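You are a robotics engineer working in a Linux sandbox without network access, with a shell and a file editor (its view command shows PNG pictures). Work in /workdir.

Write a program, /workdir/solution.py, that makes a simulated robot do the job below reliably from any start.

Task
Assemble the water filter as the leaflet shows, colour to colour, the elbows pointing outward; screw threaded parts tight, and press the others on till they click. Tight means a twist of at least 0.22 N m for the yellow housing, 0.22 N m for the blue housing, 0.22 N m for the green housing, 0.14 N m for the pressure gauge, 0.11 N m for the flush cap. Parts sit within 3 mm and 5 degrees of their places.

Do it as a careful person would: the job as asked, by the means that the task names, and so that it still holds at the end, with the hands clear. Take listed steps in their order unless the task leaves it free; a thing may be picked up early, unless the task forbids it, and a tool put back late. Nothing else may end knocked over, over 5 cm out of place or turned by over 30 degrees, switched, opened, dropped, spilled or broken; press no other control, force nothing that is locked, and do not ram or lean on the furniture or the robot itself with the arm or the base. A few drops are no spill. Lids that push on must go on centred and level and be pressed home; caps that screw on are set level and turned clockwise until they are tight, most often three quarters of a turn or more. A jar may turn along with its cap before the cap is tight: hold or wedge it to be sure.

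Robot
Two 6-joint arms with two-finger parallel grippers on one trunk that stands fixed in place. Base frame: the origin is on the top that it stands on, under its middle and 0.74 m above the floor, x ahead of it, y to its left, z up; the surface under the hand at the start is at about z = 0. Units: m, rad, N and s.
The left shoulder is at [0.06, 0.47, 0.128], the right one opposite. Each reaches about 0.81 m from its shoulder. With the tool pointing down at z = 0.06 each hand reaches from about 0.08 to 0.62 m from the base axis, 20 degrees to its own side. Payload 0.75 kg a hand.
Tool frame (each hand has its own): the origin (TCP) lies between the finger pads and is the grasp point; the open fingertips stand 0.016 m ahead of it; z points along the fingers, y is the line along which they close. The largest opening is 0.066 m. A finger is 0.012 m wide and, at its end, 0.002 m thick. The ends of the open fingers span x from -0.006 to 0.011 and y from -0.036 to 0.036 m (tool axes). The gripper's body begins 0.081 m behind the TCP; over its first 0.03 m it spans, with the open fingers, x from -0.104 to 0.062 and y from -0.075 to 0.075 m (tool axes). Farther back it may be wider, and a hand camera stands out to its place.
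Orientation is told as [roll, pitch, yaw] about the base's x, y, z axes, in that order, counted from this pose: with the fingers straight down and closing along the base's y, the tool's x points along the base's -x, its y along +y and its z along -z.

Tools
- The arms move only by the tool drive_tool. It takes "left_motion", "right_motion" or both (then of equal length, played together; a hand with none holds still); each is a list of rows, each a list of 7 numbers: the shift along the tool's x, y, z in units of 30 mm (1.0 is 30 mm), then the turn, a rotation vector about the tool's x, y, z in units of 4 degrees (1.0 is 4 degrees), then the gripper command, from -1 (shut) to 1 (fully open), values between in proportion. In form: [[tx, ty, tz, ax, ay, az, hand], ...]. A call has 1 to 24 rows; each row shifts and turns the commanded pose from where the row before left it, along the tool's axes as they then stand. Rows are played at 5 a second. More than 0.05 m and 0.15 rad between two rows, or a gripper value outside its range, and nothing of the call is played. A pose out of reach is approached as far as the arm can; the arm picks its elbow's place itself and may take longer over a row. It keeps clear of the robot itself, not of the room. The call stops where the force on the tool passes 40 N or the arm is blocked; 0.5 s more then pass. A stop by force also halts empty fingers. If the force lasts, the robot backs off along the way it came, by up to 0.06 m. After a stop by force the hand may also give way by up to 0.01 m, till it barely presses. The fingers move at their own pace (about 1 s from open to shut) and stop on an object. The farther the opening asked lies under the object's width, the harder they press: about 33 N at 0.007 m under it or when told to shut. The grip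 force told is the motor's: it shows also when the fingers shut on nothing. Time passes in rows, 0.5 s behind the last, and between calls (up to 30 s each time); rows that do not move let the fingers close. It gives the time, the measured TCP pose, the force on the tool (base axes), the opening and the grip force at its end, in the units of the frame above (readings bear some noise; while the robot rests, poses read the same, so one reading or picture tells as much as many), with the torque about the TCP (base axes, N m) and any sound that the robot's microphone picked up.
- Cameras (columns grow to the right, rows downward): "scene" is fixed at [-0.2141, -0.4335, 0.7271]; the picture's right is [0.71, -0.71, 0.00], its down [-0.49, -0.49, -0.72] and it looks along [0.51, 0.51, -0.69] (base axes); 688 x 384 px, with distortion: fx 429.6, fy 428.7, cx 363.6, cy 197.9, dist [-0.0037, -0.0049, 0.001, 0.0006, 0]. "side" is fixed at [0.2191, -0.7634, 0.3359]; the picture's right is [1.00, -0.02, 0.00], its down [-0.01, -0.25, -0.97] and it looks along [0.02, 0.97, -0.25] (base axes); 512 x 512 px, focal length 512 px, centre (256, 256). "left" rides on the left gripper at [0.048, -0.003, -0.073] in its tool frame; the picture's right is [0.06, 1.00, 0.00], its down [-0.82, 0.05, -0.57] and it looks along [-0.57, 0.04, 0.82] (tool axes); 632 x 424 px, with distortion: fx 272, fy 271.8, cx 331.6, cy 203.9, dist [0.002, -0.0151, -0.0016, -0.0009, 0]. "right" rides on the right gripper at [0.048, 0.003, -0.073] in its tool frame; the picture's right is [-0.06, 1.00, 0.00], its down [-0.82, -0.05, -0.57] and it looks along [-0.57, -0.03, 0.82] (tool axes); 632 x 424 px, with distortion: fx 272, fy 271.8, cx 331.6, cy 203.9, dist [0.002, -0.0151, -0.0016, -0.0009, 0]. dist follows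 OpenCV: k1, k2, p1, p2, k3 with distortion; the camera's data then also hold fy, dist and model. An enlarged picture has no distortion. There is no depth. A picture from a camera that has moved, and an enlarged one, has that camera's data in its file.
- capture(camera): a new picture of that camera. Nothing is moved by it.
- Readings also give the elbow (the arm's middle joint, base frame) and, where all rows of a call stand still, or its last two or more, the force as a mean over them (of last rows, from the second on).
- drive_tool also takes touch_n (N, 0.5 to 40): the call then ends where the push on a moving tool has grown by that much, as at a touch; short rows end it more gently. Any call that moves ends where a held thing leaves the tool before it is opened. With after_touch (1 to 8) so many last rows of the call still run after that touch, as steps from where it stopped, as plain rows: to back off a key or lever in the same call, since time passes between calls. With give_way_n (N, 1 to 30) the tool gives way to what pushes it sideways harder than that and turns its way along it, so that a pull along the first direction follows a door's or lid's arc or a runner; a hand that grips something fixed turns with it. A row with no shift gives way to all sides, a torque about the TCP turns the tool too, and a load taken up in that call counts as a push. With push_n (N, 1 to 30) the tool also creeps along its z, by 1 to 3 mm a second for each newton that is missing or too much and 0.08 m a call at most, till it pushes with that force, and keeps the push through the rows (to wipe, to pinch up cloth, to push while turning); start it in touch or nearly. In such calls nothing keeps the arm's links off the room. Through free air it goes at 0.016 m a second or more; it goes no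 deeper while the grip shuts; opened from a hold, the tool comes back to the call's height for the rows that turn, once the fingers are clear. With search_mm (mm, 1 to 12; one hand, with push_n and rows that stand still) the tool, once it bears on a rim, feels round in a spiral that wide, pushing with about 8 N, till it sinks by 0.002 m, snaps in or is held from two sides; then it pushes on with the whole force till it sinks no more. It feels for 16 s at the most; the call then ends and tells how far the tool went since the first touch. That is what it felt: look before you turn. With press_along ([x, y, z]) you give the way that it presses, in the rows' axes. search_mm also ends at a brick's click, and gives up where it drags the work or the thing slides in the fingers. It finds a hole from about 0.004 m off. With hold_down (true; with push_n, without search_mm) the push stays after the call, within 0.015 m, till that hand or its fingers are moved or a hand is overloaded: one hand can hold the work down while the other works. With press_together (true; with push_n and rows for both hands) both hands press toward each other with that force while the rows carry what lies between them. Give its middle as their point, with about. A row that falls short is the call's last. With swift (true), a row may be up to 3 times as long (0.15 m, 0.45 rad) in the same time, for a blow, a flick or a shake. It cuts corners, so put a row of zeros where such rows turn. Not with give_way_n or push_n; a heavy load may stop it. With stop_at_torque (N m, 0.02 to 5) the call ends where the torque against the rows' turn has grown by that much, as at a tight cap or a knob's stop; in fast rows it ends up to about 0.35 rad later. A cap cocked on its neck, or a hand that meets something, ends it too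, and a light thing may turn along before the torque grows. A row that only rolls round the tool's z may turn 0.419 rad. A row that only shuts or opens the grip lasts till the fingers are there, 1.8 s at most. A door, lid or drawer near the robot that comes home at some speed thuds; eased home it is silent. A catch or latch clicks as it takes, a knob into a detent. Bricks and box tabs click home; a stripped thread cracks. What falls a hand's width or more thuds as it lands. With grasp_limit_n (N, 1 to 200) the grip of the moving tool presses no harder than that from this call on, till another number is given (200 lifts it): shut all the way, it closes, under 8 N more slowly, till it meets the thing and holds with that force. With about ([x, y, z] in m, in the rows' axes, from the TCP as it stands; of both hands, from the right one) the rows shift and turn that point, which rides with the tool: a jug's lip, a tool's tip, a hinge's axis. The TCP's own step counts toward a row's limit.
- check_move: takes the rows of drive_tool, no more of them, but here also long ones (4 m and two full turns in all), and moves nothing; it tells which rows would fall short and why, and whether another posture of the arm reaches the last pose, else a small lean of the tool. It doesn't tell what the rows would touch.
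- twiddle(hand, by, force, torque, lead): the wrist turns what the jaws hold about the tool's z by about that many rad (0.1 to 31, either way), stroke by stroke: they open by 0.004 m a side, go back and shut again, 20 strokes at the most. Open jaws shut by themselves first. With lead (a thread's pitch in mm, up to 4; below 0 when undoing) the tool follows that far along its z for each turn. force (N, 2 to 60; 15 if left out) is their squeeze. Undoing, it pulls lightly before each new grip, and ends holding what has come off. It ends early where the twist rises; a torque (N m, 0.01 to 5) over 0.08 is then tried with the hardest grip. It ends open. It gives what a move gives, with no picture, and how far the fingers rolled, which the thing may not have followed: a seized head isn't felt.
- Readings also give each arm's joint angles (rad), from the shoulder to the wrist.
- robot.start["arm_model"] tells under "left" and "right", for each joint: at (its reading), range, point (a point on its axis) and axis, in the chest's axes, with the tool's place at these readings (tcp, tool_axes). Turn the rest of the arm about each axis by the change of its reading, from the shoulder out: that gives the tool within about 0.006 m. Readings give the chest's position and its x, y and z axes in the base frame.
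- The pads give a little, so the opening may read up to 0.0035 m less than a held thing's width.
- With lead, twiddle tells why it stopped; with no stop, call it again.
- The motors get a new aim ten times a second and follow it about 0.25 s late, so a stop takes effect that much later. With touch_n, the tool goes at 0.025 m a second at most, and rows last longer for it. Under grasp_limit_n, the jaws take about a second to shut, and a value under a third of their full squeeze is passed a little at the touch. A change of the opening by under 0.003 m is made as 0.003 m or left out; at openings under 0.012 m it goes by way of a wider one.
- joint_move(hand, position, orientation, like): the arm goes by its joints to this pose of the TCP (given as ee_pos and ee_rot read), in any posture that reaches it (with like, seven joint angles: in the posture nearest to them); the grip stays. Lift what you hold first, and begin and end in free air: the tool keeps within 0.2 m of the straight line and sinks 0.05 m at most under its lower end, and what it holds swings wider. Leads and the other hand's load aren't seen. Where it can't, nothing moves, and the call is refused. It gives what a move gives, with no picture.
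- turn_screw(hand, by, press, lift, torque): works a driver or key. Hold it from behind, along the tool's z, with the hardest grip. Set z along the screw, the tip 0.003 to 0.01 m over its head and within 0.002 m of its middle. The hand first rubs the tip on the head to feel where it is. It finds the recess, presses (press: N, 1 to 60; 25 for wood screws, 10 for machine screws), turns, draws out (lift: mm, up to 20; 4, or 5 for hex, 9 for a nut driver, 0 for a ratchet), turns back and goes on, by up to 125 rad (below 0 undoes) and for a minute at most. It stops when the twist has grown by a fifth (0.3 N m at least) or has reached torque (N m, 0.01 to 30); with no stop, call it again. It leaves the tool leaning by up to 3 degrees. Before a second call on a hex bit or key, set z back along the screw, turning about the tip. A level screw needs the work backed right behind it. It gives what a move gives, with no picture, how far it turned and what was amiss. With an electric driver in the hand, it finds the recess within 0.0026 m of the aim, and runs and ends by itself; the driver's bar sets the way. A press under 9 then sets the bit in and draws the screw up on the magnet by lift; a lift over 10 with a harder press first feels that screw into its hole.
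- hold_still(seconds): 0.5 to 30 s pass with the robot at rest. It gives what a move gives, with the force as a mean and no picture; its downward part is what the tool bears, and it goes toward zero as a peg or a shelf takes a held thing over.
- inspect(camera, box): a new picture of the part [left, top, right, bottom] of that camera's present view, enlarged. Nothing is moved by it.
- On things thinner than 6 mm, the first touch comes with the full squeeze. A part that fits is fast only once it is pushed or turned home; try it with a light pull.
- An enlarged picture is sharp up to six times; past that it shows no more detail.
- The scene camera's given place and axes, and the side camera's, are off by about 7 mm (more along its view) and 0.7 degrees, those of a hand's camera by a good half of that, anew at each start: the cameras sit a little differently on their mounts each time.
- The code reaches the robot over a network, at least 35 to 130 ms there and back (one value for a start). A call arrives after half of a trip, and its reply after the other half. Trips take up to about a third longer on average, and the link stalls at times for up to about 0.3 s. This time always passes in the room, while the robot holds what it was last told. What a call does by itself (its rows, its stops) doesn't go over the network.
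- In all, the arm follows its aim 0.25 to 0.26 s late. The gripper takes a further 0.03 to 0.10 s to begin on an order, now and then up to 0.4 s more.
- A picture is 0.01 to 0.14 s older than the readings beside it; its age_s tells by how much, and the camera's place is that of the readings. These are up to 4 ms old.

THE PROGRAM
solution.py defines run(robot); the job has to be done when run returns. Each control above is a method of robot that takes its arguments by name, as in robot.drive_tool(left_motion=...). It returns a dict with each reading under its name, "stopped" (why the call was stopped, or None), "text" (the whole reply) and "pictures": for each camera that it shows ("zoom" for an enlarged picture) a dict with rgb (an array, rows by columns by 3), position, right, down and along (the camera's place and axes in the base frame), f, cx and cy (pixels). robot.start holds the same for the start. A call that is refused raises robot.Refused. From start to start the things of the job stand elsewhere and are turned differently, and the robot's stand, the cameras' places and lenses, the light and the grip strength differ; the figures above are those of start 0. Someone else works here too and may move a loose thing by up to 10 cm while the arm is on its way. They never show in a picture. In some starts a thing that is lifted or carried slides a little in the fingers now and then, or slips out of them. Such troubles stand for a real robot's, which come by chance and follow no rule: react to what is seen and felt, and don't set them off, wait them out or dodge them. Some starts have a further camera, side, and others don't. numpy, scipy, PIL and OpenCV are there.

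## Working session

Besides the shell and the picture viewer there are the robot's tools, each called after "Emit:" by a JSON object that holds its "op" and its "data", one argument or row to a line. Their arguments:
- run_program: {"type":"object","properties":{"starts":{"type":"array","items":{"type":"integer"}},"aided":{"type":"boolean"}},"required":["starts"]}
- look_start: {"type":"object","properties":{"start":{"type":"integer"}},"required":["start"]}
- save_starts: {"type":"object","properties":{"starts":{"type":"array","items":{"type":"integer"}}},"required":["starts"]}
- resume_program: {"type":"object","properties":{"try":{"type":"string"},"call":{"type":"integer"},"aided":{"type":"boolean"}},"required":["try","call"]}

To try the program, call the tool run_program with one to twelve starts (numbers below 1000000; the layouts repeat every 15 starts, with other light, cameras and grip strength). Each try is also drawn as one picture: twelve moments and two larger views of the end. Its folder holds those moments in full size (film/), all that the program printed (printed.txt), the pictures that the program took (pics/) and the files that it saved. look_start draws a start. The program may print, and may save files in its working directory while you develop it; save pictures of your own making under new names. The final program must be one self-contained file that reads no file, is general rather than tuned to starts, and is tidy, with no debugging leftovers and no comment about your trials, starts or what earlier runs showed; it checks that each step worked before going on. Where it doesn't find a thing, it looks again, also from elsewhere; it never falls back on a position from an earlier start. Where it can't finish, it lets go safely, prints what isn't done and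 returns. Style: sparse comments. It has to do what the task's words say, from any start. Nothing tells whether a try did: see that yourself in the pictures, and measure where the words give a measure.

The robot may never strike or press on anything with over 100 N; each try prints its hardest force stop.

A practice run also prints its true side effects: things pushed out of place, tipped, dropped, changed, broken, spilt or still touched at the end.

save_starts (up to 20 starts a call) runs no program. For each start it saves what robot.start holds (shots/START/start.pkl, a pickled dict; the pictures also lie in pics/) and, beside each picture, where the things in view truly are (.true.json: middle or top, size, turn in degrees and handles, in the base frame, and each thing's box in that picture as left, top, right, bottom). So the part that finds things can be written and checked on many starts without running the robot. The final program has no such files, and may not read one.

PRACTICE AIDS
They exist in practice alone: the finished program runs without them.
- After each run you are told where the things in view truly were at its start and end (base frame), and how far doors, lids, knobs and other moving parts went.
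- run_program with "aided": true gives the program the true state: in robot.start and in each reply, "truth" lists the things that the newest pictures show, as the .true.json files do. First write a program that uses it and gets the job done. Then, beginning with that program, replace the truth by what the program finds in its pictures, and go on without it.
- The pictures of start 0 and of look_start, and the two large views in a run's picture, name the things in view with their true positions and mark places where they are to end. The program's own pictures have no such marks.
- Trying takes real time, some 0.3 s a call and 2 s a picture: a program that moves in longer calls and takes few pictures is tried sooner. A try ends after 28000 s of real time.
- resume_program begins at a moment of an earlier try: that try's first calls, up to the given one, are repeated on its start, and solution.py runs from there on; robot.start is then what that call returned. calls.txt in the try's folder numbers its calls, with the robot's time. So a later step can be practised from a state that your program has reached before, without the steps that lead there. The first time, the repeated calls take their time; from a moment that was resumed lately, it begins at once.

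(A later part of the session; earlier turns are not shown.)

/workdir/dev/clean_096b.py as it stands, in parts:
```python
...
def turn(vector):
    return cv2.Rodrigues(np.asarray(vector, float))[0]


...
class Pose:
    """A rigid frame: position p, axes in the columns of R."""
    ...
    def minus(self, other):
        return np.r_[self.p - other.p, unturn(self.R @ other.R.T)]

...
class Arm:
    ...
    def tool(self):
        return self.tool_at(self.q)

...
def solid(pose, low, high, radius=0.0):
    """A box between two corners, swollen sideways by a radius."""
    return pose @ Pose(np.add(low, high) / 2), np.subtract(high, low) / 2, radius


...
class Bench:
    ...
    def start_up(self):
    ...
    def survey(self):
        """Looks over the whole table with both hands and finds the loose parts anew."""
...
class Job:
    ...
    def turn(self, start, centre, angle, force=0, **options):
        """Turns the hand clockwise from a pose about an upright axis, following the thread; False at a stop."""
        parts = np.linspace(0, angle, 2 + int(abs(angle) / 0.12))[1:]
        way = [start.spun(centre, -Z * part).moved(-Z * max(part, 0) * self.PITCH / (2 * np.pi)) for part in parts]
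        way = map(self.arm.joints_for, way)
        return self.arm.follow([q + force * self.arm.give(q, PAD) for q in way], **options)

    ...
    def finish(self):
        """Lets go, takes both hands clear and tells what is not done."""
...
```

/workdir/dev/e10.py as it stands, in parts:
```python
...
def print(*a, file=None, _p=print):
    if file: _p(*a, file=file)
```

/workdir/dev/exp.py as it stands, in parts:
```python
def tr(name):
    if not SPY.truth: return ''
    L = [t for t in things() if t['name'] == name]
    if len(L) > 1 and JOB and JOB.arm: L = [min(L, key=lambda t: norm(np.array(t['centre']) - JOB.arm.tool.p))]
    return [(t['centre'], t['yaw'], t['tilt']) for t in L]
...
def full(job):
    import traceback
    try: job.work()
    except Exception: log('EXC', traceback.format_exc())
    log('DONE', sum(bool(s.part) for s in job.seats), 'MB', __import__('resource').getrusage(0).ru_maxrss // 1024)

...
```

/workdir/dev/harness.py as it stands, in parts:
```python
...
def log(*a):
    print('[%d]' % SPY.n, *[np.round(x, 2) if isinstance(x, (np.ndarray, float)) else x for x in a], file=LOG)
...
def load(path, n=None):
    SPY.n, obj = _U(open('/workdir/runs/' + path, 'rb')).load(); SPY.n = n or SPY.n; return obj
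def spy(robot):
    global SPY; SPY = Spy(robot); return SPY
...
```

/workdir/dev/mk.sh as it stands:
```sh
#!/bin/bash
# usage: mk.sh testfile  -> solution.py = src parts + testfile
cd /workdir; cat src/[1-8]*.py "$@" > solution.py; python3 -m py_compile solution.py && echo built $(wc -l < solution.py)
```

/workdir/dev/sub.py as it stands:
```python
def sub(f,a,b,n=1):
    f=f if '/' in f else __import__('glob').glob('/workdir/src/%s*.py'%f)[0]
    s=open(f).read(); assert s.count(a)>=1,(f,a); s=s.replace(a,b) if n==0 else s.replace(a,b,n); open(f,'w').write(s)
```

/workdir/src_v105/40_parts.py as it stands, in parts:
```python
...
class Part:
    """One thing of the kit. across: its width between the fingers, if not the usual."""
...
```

View /workdir/pics/edge.png

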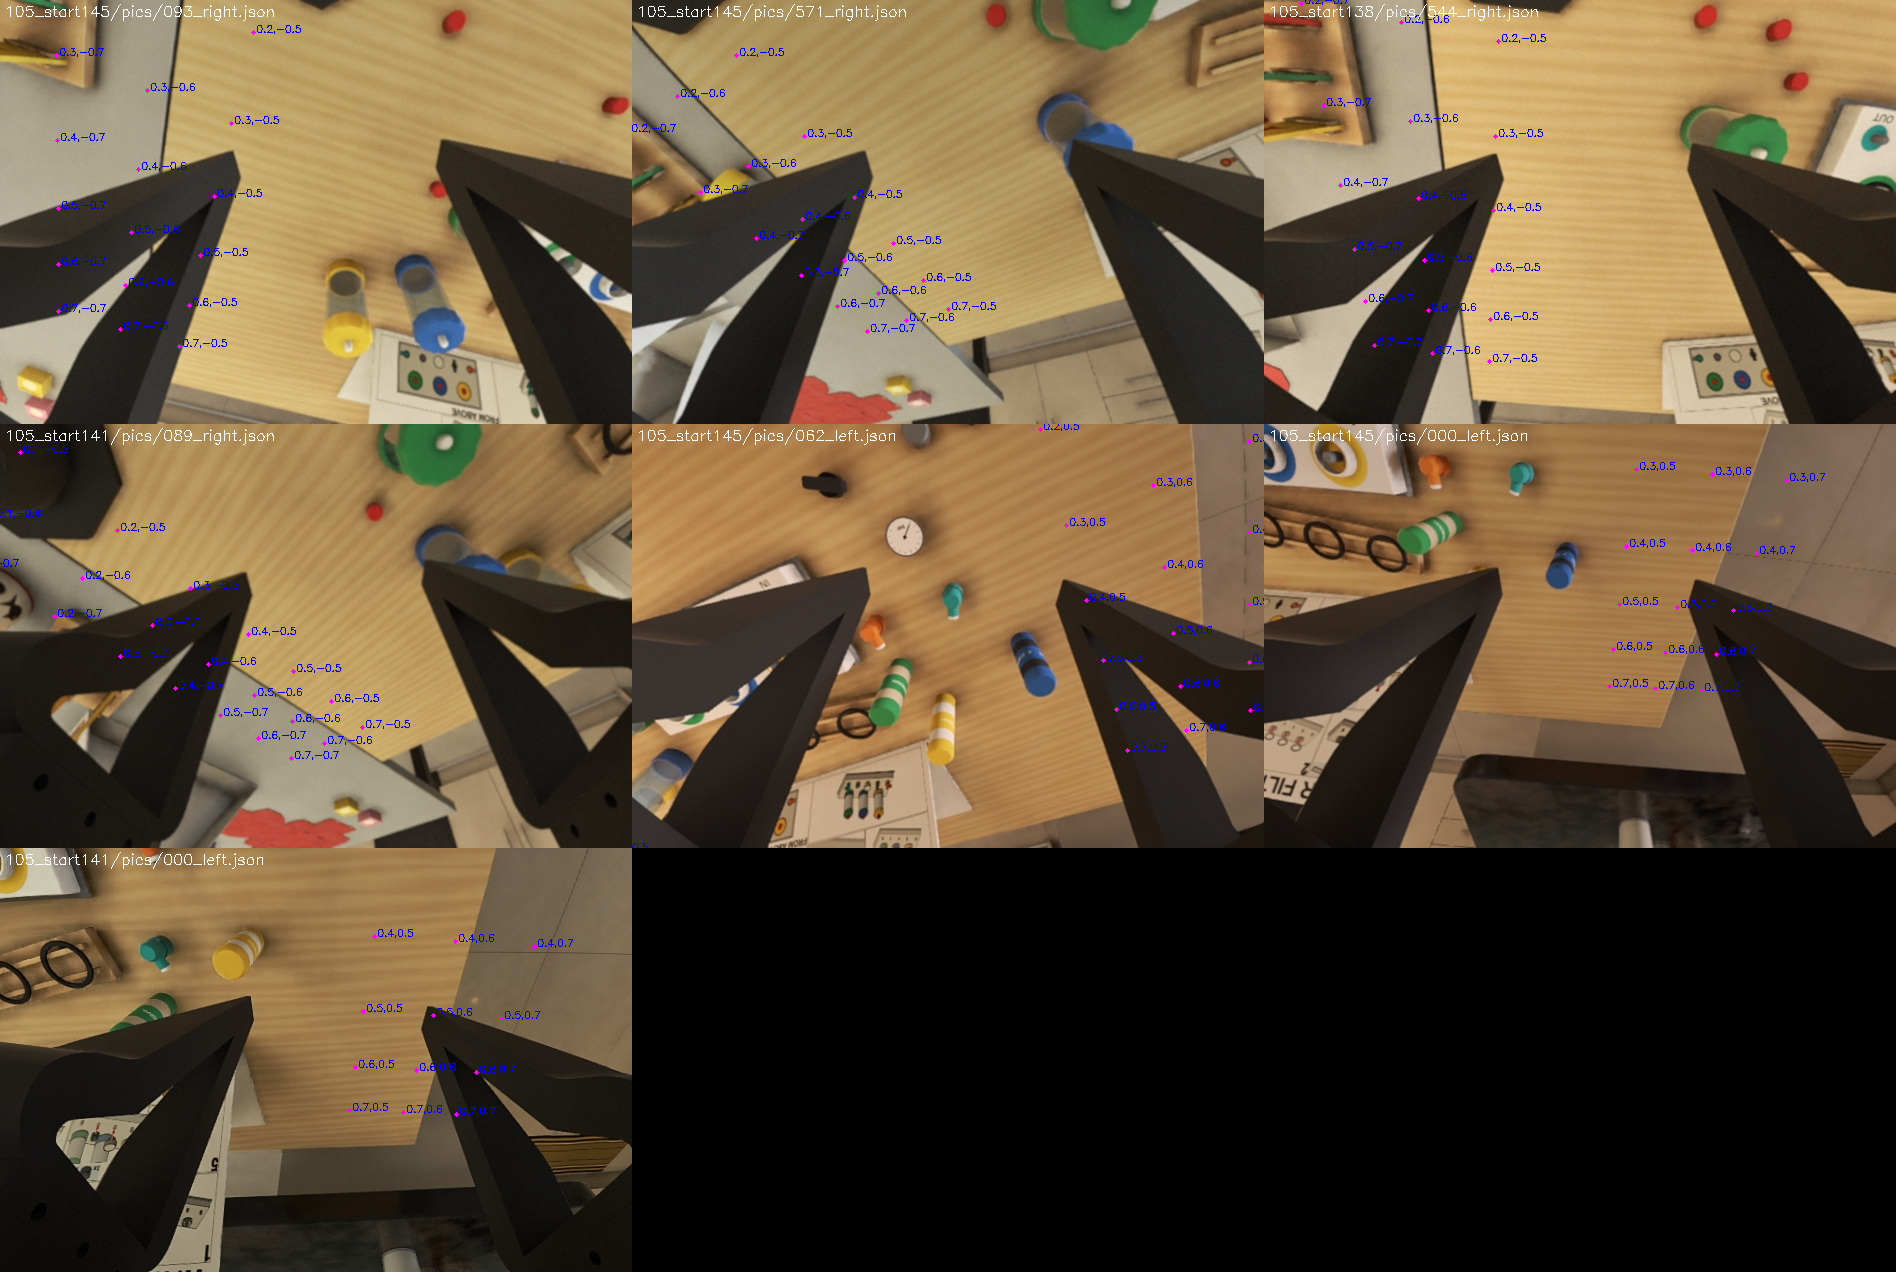

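Emit:
{"op": "save_starts", "data": {
  "starts": [137,145]
}}

```text
shots/137: start.pkl, pics/000_scene.true.json, pics/000_right.true.json, pics/000_left.true.json, pics/000_side.true.json
shots/145: start.pkl, pics/000_scene.true.json, pics/000_right.true.json, pics/000_left.true.json, pics/000_side.true.json
```

```bash
cd /workdir/dev; cat sub.py; sed -n 198,260p ../src/40_parts.py; python3 - <<'E'
from sub import sub
sub('55', "np.arange(-0.56, 0.62, CELL)", "np.arange(-0.7, 0.7, CELL)")
sub('60', """    SURROUNDINGS = [solid(Pose(Y * y), (-1, -0.2, 0), (1, 0.2, 0.2)) for y in (-0.77, 0.82)]
""", """    OUTER_SIGHTS = [(0.24, 0.58, 0.5, 0.2), (0.36, 0.6, 1.1, 0.3), (0.42, 0.52, 0, 0), (0.52, 0.6, 0.9, 0.3), (0.64, 0.5, 0.2, 0.4)]
    SURROUNDINGS = [solid(Pose(Y * y), (-1, -0.2, 0), (1, 0.2, top)) for y, top in ((-0.77, 0.2), (-0.9, 1), (0.82, 0.2))]
""")
sub('60', "self.rounds, self.surveyed, self.mishaps = -1, False, []", "self.rounds, self.surveyed, self.wide, self.mishaps = -1, False, False, []")
sub('60', '"""Looks over the whole table with both hands and finds the loose parts anew."""', '"""Finds the loose parts anew with both hands; while one is missing, every other search goes past the table\'s sides."""')
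sub('60', "for x, y, yaw, lean in self.SIGHTS:", "for x, y, yaw, lean in self.SIGHTS + self.OUTER_SIGHTS * self.wide:")
sub('60', """[12:-12, 12:-12], 12)
""", """[12:-12, 12:-12], 12)
        table &= self.wide | (np.abs(survey.YS - 0.029) < 0.566)
""")
sub('60', """            part.pose = best[1]
""", """            part.pose = best[1]
        self.wide = not self.wide and not all(part.pose for part in self.parts)
""")
sub('80', "log('   tighten', angle, arm.twist, (arm.tool.minus(start)[5] + angle) * 1000)", "log('   tighten', angle, arm.twist, (arm.tool.minus(start)[5] + angle) * 1000, arm.opening * 1000, arm.reply[arm.side + '_finger_force'], arm.reply[arm.side + '_torque'], arm.force, tr(self.part.name))")
E
cat > e21.py <<'E'
def mark(job, seats, real):
    b = job.bench
    for seat in seats:
        if real: part = next(p for p in b.parts if p.name == seat.name and not p.seat)
        else: part = Part(seat.name); b.parts.append(part)
        part.pose, part.seat, seat.part = b.manifold @ seat.local, seat, part
def run(robot):
    global JOB
    resumed = robot.start['t'] > 1
    s = spy(robot)
    if resumed: s.start = pickle.load(open('/workdir/shots/145/start.pkl', 'rb'))
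    JOB = job = Job(s); b = job.bench
    b.start_up()
    if resumed:
        mark(job, job.seats[:6], True); job.all = job.seats; job.seats = job.seats[:7]
        b.rack = Pose((0.415, 0.04, 0), turn(Z * np.pi / 2))
    else:
        b.survey(); mark(job, job.seats[:12], False); job.seats = job.seats[:14]
    full(job); job.finish()
E
./mk.sh dev/harness.py dev/exp.py dev/e21.py; python3 - <<'E'
import json
t=json.load(open('/workdir/shots/145/pics/000_scene.true.json'))
t=t if isinstance(t,list) else t['things']
for x in t:
    if 'ring' in x['name'] or 'rack' in x['name']: print(x['name'],x['centre'])
E
```

```text
def sub(f,a,b,n=1):
    f=f if '/' in f else __import__('glob').glob('/workdir/src/%s*.py'%f)[0]
    s=open(f).read(); assert s.count(a)>=1,(f,a); s=s.replace(a,b) if n==0 else s.replace(a,b,n); open(f,'w').write(s)
    """One thing of the kit. across: its width between the fingers, if not the usual."""

    def __init__(self, name):
        self.name, self.shape, self.pose = name, SHAPES[name], None
        self.seat, self.threaded, self.across = None, False, 0.0

    @property
    def fallen(self):
        return self.shape is not RING and self.pose.tilt > 0.5

    @property
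    def on_manifold(self):
        return bool(self.pose) and self.floor > DECK - 0.004

    @property
    def opening(self):
        return snug(self.across) if self.across else self.shape.opening

    @property
    def straight(self):
        """How much of their way down the fingers have to go straight, for want of room beside them."""
        return 0.007 if self.shape is RING else 0.021 * (self.opening - (self.across or self.shape.width) < 0.016)

    @property
    def solids(self):
        return [solid(self.pose, *box) for box in self.shape.boxes]

    @property
    def middle(self):
        return self.pose(self.shape.middle)

    @property
    def floor(self):
        return self.pose(self.shape.hull)[:, 2].min() - 0.0005


def finger_points(opening):
    """Corners of both fingers in the tool's frame."""
    sections = [(0.0065, 0, 0.003, TIP + 0.0005), (0.018, 0.002, 0.017, -0.014),
                (0.03, 0.004, 0.026, -0.046), (0.025, 0.004, 0.028, -0.075)]
    one = np.array([(s * half, opening / 2 + y, z) for half, *ys, z in sections for y in ys for s in (1, -1)])
    return one, one * [1, -1, 1]
built 2095
seal ring [0.433, 0.15, 0.029]
seal ring [0.422, 0.063, 0.029]
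seal ring [0.412, -0.025, 0.029]
```

```bash
cd /workdir/dev; sed -i 's/Pose((0.415, 0.04, 0), turn(Z \* np.pi \/ 2))/Pose((0.422, 0.063, 0), turn(Z * 1.451))/' e21.py; ./mk.sh dev/harness.py dev/exp.py dev/e21.py
```

```text
built 2095
```

Emit:
{"op": "run_program", "data": {
  "starts": [134,137,142,147],
  "aided": true
}}

```text
start 134: the program ran to its end; ended at 703 s after 390 calls; force stops 0; side effects: none; picture: runs/107_start134/film.png
truly, at the start (base frame, m): seal ring middle [0.419, 0.086, 0.029], turned -90.0 degrees; seal ring middle [0.42, -0.002, 0.029], turned -90.0 degrees; seal ring middle [0.42, -0.09, 0.029], turned -90.0 degrees; yellow cartridge middle [0.377, 0.339, 0.05], turned -108.0 degrees; yellow housing middle [0.512, -0.228, 0.063], turned -119.0 degrees; vent cap middle [0.141, -0.097, 0.009], turned -60.0 degrees; blue cartridge middle [0.425, 0.394, 0.05], turned -87.0 degrees; blue housing middle [0.424, -0.222, 0.063], turned -87.0 degrees; vent cap middle [0.195, -0.162, 0.009], turned -107.0 degrees; green cartridge middle [0.385, 0.244, 0.05], turned -113.0 degrees; green housing middle [0.338, -0.213, 0.063], turned -110.0 degrees; vent cap middle [0.139, -0.183, 0.009], turned -110.0 degrees; orange elbow middle [0.295, 0.265, 0.019], turned 170.0 degrees; teal elbow middle [0.447, 0.26, 0.019], turned -8.0 degrees; tap grip middle [0.125, 0.131, 0.015], turned -15.0 degrees; pressure gauge middle [0.219, 0.32, 0.016], turned -112.0 degrees
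truly, at the end (base frame, m): seal ring middle [0.419, 0.086, 0.029], turned -90.0 degrees; seal ring middle [0.42, -0.002, 0.029], turned -90.0 degrees; seal ring middle [0.42, -0.09, 0.029], turned -90.0 degrees; yellow cartridge middle [0.377, 0.339, 0.05], turned -108.0 degrees; yellow housing middle [0.512, -0.228, 0.063], turned -119.0 degrees; vent cap middle [0.141, -0.097, 0.009], turned -60.0 degrees; blue cartridge middle [0.425, 0.394, 0.05], turned -87.0 degrees; blue housing middle [0.424, -0.222, 0.063], turned -87.0 degrees; vent cap middle [0.195, -0.162, 0.009], turned -107.0 degrees; green cartridge middle [0.385, 0.244, 0.05], turned -113.0 degrees; green housing middle [0.338, -0.213, 0.063], turned -110.0 degrees; vent cap middle [0.139, -0.183, 0.009], turned -110.0 degrees; orange elbow middle [0.295, 0.265, 0.019], turned 170.0 degrees; teal elbow middle [0.447, 0.26, 0.019], turned -8.0 degrees; tap grip middle [0.125, 0.131, 0.015], turned -15.0 degrees; pressure gauge middle [0.239, 0.041, 0.052], turned -25.0 degrees
The filter is assembled.

start 137: the program ran to its end; ended at 718 s after 413 calls; force stops 0; side effects: none; picture: runs/107_start137/film.png
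truly, at the start (base frame, m): seal ring middle [0.428, 0.116, 0.029], turned -91.0 degrees; seal ring middle [0.426, 0.028, 0.029], turned -91.0 degrees; seal ring middle [0.425, -0.06, 0.029], turned -91.0 degrees; yellow cartridge middle [0.397, 0.316, 0.05], turned -78.0 degrees; yellow housing middle [0.453, -0.302, 0.063], turned -56.0 degrees; vent cap middle [0.216, -0.155, 0.009], turned -74.0 degrees; blue cartridge middle [0.488, 0.315, 0.05], turned -90.0 degrees; blue housing middle [0.408, -0.178, 0.063], turned -106.0 degrees; vent cap middle [0.164, -0.188, 0.009], turned -54.0 degrees; green cartridge middle [0.471, 0.259, 0.05], turned -76.0 degrees; green housing middle [0.31, -0.196, 0.063], turned -79.0 degrees; vent cap middle [0.295, -0.311, 0.009], turned -70.0 degrees; orange elbow middle [0.406, 0.228, 0.019], turned 157.0 degrees; teal elbow middle [0.312, 0.316, 0.019], turned 3.0 degrees; tap grip middle [0.228, 0.239, 0.015], turned -12.0 degrees; pressure gauge middle [0.146, 0.249, 0.016], turned -79.0 degrees
truly, at the end (base frame, m): seal ring middle [0.428, 0.116, 0.029], turned -91.0 degrees; seal ring middle [0.426, 0.028, 0.029], turned -91.0 degrees; seal ring middle [0.425, -0.06, 0.029], turned -91.0 degrees; yellow cartridge middle [0.397, 0.316, 0.05], turned -78.0 degrees; yellow housing middle [0.453, -0.302, 0.063], turned -56.0 degrees; vent cap middle [0.216, -0.155, 0.009], turned -74.0 degrees; blue cartridge middle [0.488, 0.315, 0.05], turned -90.0 degrees; blue housing middle [0.408, -0.178, 0.063], turned -106.0 degrees; vent cap middle [0.164, -0.188, 0.009], turned -54.0 degrees; green cartridge middle [0.471, 0.259, 0.05], turned -76.0 degrees; green housing middle [0.31, -0.196, 0.063], turned -79.0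 degrees; vent cap middle [0.295, -0.311, 0.009], turned -70.0 degrees; orange elbow middle [0.406, 0.228, 0.019], turned 157.0 degrees; teal elbow middle [0.312, 0.316, 0.019], turned 3.0 degrees; tap grip middle [0.228, 0.239, 0.015], turned -12.0 degrees; pressure gauge middle [0.238, 0.042, 0.052], turned 36.0 degrees
The filter is assembled.

start 142: the program ran to its end; ended at 626 s after 384 calls; force stops 0; side effects: none; picture: runs/107_start142/film.png
truly, at the start (base frame, m): seal ring middle [0.442, 0.184, 0.029], turned -85.0 degrees; seal ring middle [0.449, 0.096, 0.029], turned -85.0 degrees; seal ring middle [0.456, 0.009, 0.029], turned -85.0 degrees; yellow cartridge middle [0.384, 0.266, 0.05], turned -100.0 degrees; yellow housing middle [0.409, -0.278, 0.063], turned -113.0 degrees; vent cap middle [0.161, -0.107, 0.009], turned -109.0 degrees; blue cartridge middle [0.501, 0.378, 0.05], turned -117.0 degrees; blue housing middle [0.483, -0.098, 0.063], turned -79.0 degrees; vent cap middle [0.179, -0.238, 0.009], turned -94.0 degrees; green cartridge middle [0.456, 0.267, 0.05], turned -74.0 degrees; green housing middle [0.35, -0.172, 0.063], turned -111.0 degrees; vent cap middle [0.304, -0.31, 0.009], turned -127.0 degrees; orange elbow middle [0.32, 0.277, 0.019], turned 165.0 degrees; teal elbow middle [0.324, 0.355, 0.019], turned -9.0 degrees; tap grip middle [0.218, 0.266, 0.015], turned 10.0 degrees; pressure gauge middle [0.106, 0.29, 0.016], turned -117.0 degrees
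truly, at the end (base frame, m): seal ring middle [0.442, 0.184, 0.029], turned -85.0 degrees; seal ring middle [0.449, 0.096, 0.029], turned -85.0 degrees; seal ring middle [0.456, 0.009, 0.029], turned -85.0 degrees; yellow cartridge middle [0.384, 0.266, 0.05], turned -100.0 degrees; yellow housing middle [0.409, -0.278, 0.063], turned -113.0 degrees; vent cap middle [0.161, -0.107, 0.009], turned -109.0 degrees; blue cartridge middle [0.501, 0.378, 0.05], turned -117.0 degrees; blue housing middle [0.483, -0.098, 0.063], turned -79.0 degrees; vent cap middle [0.179, -0.238, 0.009], turned -94.0 degrees; green cartridge middle [0.456, 0.267, 0.05], turned -74.0 degrees; green housing middle [0.35, -0.172, 0.063], turned -111.0 degrees; vent cap middle [0.304, -0.31, 0.009], turned -127.0 degrees; orange elbow middle [0.32, 0.277, 0.019], turned 165.0 degrees; teal elbow middle [0.324, 0.355, 0.019], turned -9.0 degrees; tap grip middle [0.218, 0.266, 0.015], turned 10.0 degrees; pressure gauge middle [0.24, 0.04, 0.052], turned -30.0 degrees
The filter is assembled.

start 147: the program ran to its end; ended at 694 s after 401 calls; force stops 0; side effects: none; picture: runs/107_start147/film.png
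truly, at the start (base frame, m): seal ring middle [0.407, 0.108, 0.029], turned -84.0 degrees; seal ring middle [0.416, 0.02, 0.029], turned -84.0 degrees; seal ring middle [0.425, -0.068, 0.029], turned -84.0 degrees; yellow cartridge middle [0.387, 0.294, 0.05], turned -90.0 degrees; yellow housing middle [0.501, -0.281, 0.063], turned -108.0 degrees; vent cap middle [0.113, -0.05, 0.009], turned -96.0 degrees; blue cartridge middle [0.45, 0.347, 0.05], turned -78.0 degrees; blue housing middle [0.409, -0.157, 0.063], turned -79.0 degrees; vent cap middle [0.199, -0.168, 0.009], turned -110.0 degrees; green cartridge middle [0.442, 0.234, 0.05], turned -120.0 degrees; green housing middle [0.31, -0.216, 0.063], turned -112.0 degrees; vent cap middle [0.148, -0.158, 0.009], turned -81.0 degrees; orange elbow middle [0.264, 0.307, 0.019], turned -178.0 degrees; teal elbow middle [0.301, 0.383, 0.019], turned -7.0 degrees; tap grip middle [0.32, 0.244, 0.015], turned 16.0 degrees; pressure gauge middle [0.141, 0.196, 0.016], turned -112.0 degrees
truly, at the end (base frame, m): seal ring middle [0.407, 0.108, 0.029], turned -84.0 degrees; seal ring middle [0.416, 0.02, 0.029], turned -84.0 degrees; seal ring middle [0.425, -0.068, 0.029], turned -84.0 degrees; yellow cartridge middle [0.387, 0.294, 0.05], turned -90.0 degrees; yellow housing middle [0.501, -0.281, 0.063], turned -108.0 degrees; vent cap middle [0.113, -0.05, 0.009], turned -96.0 degrees; blue cartridge middle [0.45, 0.347, 0.05], turned -78.0 degrees; blue housing middle [0.409, -0.157, 0.063], turned -79.0 degrees; vent cap middle [0.199, -0.168, 0.009], turned -110.0 degrees; green cartridge middle [0.442, 0.234, 0.05], turned -120.0 degrees; green housing middle [0.31, -0.216, 0.063], turned -112.0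 degrees; vent cap middle [0.148, -0.158, 0.009], turned -81.0 degrees; orange elbow middle [0.264, 0.307, 0.019], turned -178.0 degrees; teal elbow middle [0.301, 0.383, 0.019], turned -7.0 degrees; tap grip middle [0.32, 0.244, 0.015], turned 16.0 degrees; pressure gauge middle [0.238, 0.042, 0.052], turned 5.0 degrees
The filter is assembled.
```

Emit:
{"op": "resume_program", "data": {
  "try": "105_start145",
  "call": 297,
  "aided": true
}}

```text
start 145: the program ran to its end; ended at 1164 s after 362 calls; force stops 0; side effects: none; picture: runs/108_start145/film.png
truly, at the start (base frame, m): seal ring middle [0.433, 0.15, 0.029], turned -97.0 degrees; seal ring middle [0.422, 0.063, 0.029], turned -97.0 degrees; seal ring middle [0.412, -0.025, 0.029], turned -97.0 degrees; yellow cartridge middle [0.464, 0.27, 0.05], turned -82.0 degrees; yellow housing middle [0.452, -0.29, 0.063], turned -73.0 degrees; vent cap middle [0.131, -0.096, 0.009], turned -127.0 degrees; blue cartridge middle [0.412, 0.405, 0.05], turned -122.0 degrees; blue housing middle [0.411, -0.2, 0.063], turned -108.0 degrees; vent cap middle [0.287, -0.232, 0.009], turned -113.0 degrees; green cartridge middle [0.387, 0.237, 0.05], turned -90.0 degrees; green housing middle [0.306, -0.173, 0.063], turned -83.0 degrees; vent cap middle [0.128, -0.303, 0.009], turned -87.0 degrees; orange elbow middle [0.32, 0.239, 0.019], turned -176.0 degrees; teal elbow middle [0.318, 0.344, 0.019], turned -19.0 degrees; tap grip middle [0.158, 0.273, 0.015], turned -27.0 degrees; pressure gauge middle [0.232, 0.326, 0.016], turned -91.0 degrees
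truly, at the end (base frame, m): seal ring middle [0.312, 0.133, 0.038], turned -140.0 degrees; seal ring middle [0.313, 0.041, 0.038], turned -152.0 degrees; seal ring middle [0.313, -0.052, 0.038], turned -25.0 degrees; yellow cartridge middle [0.312, 0.133, 0.086], turned -111.0 degrees; yellow housing middle [0.312, 0.132, 0.103], turned -179.0 degrees; vent cap middle [0.131, -0.096, 0.009], turned -127.0 degrees; blue cartridge middle [0.312, 0.04, 0.086], turned -164.0 degrees; blue housing middle [0.411, -0.2, 0.063], turned -108.0 degrees; vent cap middle [0.287, -0.232, 0.009], turned -113.0 degrees; green cartridge middle [0.312, -0.052, 0.086], turned -152.0 degrees; green housing middle [0.306, -0.173, 0.063], turned -83.0 degrees; vent cap middle [0.128, -0.303, 0.009], turned -87.0 degrees; orange elbow middle [0.32, 0.239, 0.019], turned -176.0 degrees; teal elbow middle [0.318, 0.344, 0.019], turned -19.0 degrees; tap grip middle [0.158, 0.273, 0.015], turned -27.0 degrees; pressure gauge middle [0.232, 0.326, 0.016], turned -91.0 degrees
yellow housing: it was not found
yellow housing: the hand was stopped
The filter is assembled.
```

```bash
cd /workdir; grep -v "lower\|tighten\|^\[[0-9]*\] found" runs/108_start145/log.txt | cut -c1-230 | head -90
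```

```text
[113] manifold [-0.45 -0.07 -0.   -0.    0.    0.18] 9 [-1.78 -0.36  0.22  0.    0.    0.  ]
[113] leaflet 0.48 [0.53 0.01 0.  ] 0.03
[113] stray orange elbow 0.6 [312. 240.   0.]
[125] study [(134, 0.84), (133, 0.79), (131, 0.79), (135, 0.75), (108, 0.62)] [313.41 240.66  18.07] 0.0 [([0.32, 0.239, 0.019], -176.0, 0)]
[125] saved
[125] STEP yellow housing
[125] TROUBLE yellow housing it was not found [([0.353, -0.579, 0.027], -64.0, 90)]
[194] manifold [-0.38 -0.23  0.    0.    0.    0.59] 10 [-3.78  1.64  0.22  0.    0.    0.  ]
[194] stray yellow housing 0.46 [ 352. -574.    0.]
[194] stray yellow housing 0.31 [ 440. -542.    0.]
[200] study [(193, 0.87), (150, 0.74), (138, 0.63)] [ 352.42 -579.32   27.13] 90.0 [([0.353, -0.579, 0.027], -64.0, 90)]
[200] saved
[200] STEP yellow housing
[200]    tipping 0.55
[200]    plan 0.55 2.0 right 0.0 53.0 [ 340. -360.    0.] 0.0
[202]    see [ 0.21 -0.24 -2.05 -0.    0.    2.58] 144 0.75
[204]    see [ 0.07 -0.83  0.68 -0.    0.    2.91] 96 0.75
[205]    at grip [-0.29 -0.72 -0.14]
[206]    shut 52.4 [ 0.61  0.   -0.88  0.   -0.86  0.  ]
[208]    in hand [ 0.63 -0.5  -0.2   0.83  0.55 -0.  ] 77 0.61 77 84
[211]    in hand [ 0.12  0.23 -0.25 -0.8   0.64  0.  ] 64 0.5 64 65
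[215]    direct 147.04 [(0.1, 'left', 0), (9.1, 'left', 0.15), (36.1, 'left', 0.3), (81.1, 'left', 0.45)]
[215]    plan 2.11 2.0 right 0.0 0.0 [160. -40.   0.] 0.0
[217]    see [-1.95 -0.4  -0.52 -0.    0.    0.  ] 113 0.86
[219]    see [-0.45 -0.32  0.83 -0.    0.   -0.  ] 107 0.81
[220]    at grip [-0.91  1.16  0.11]
[221]    shut 52.8 [ 0.59  0.   -0.21  0.    2.69 -0.  ]
[223]    in hand [-0.07 -0.32  0.18 -1.91  0.13  0.  ] 98 0.74 98 102
[225]    in hand [ 0.38 -0.02 -0.73 -0.25  0.21  0.  ] 98 0.74 98 101
[229]    direct 0.1 [(0.1, 'left', 0), (9.1, 'left', 0.15), (36.1, 'left', 0.3), (81.1, 'left', 0.45)]
[229]    plan 0.1 2.0 left 0 0.0 [312.83 134.36  39.78] 0.0
[233]    see [-0.88  0.73  1.14  0.   -0.    0.  ] 112 0.85
[236]    see [ 0.3  -0.16 -0.31  0.   -0.   -0.  ] 102 0.77
[239]    at grip [-1.02 -0.62  0.67]
[240]    shut 52.3 [ 0.39  0.   -0.67  0.    6.83 -0.  ]
[242]    in hand [0.67 0.37 1.39 1.42 0.18 0.  ] 96 0.73 96 107
[243] MOVED yellow housing [0.158, -0.037, 0.063] 1 by 4.24 hand 78.77
[243]     drive_tool stopped in row 1 (left hand): the held thing left the tool; the commanded pose is now the measured one stopped in row 1 (left hand): the held thing left the tool; the commanded pose is now the measured one
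[245] TROUBLE yellow housing the hand was stopped [([0.158, -0.036, 0.063], 27.0, 0)]
[295] manifold [-0.75 -0.59 -0.01 -0.    0.   -1.04] 12 [-1.78 -0.36  0.22  0.    0.    0.  ]
[295] stray yellow housing 0.62 [160. -40.   0.]
[305] study [(127, 0.96), (124, 0.94), (114, 0.9), (103, 0.79), (101, 0.77)] [160.8  -34.08  57.04] 0.0 [([0.158, -0.036, 0.063], 27.0, 0)]
[305] saved
[305] STEP yellow housing
[305]    direct 0.11 [(0.1, 'left', 0), (9.1, 'left', 0.15), (36.1, 'left', 0.3), (81.1, 'left', 0.45)]
[305]    plan 0.11 2.0 left 0 0.0 [312.83 134.36  39.78] 0.0
[311]    see [-0.01 -0.91  2.1  -0.    0.   -0.  ] 103 0.78
[313]    see [-0.28  0.28 -0.85  0.    0.   -0.  ] 92 0.7
[315]    at grip [-1.23 -0.29 -0.86]
[316]    shut 52.6 [ 1.01  0.    0.86 -0.    5.22  0.  ]
[318]    in hand [-0.09  0.08  0.51  3.54  0.1  -0.  ] 99 0.75 99 111
[321]    in hand [ 0.02 -0.31 -0.09  2.4   0.04 -0.  ] 105 0.8 105 109
[321]    fix [-0.58  0.42 -0.35  0.12  0.51  1.06] 74 1.0
[325]    in hand [-0.06 -0.37  0.02  2.97  0.04 -0.  ] 116 0.88 116 118
[325]    fix [ 0.31  0.02  0.57 -0.5   0.35  0.24] 71 1.0
[328]    touch [-0.64 -1.31  7.42] [ 0.9 -3.  11. ] [([0.312, 0.132, 0.109], -173.0, 0)]
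[328]    stroke 1.76 5.4
[331]    turned True 0.04 [-0.5   1.22  4.48] [([0.312, 0.133, 0.106], -123.0, 0)]
[340]    turned True 0.05 [0.05 2.2  0.88] [([0.312, 0.132, 0.104], -71.0, 0)]
[348]     drive_tool stopped in row 19 (left hand): the torque grew by the amount asked; the commanded pose is now the measured one stopped in row 19 (left hand): the torque grew by the amount asked; the commanded pose is now the 
[349]    turned False -0.04 [-2.37  0.75 -1.15] [([0.312, 0.132, 0.103], -178.0, 0)]
[357]    held 0.42 54.02
[361]    seated [-0.55  0.9  -0.79 -0.   -0.   -0.  ] 102 0.77 [([0.312, 0.132, 0.103], -179.0, 0)]
[361] END yellow housing [([0.312, 0.132, 0.103], -179.0, 0)]
[361] DONE 7 MB 268
```

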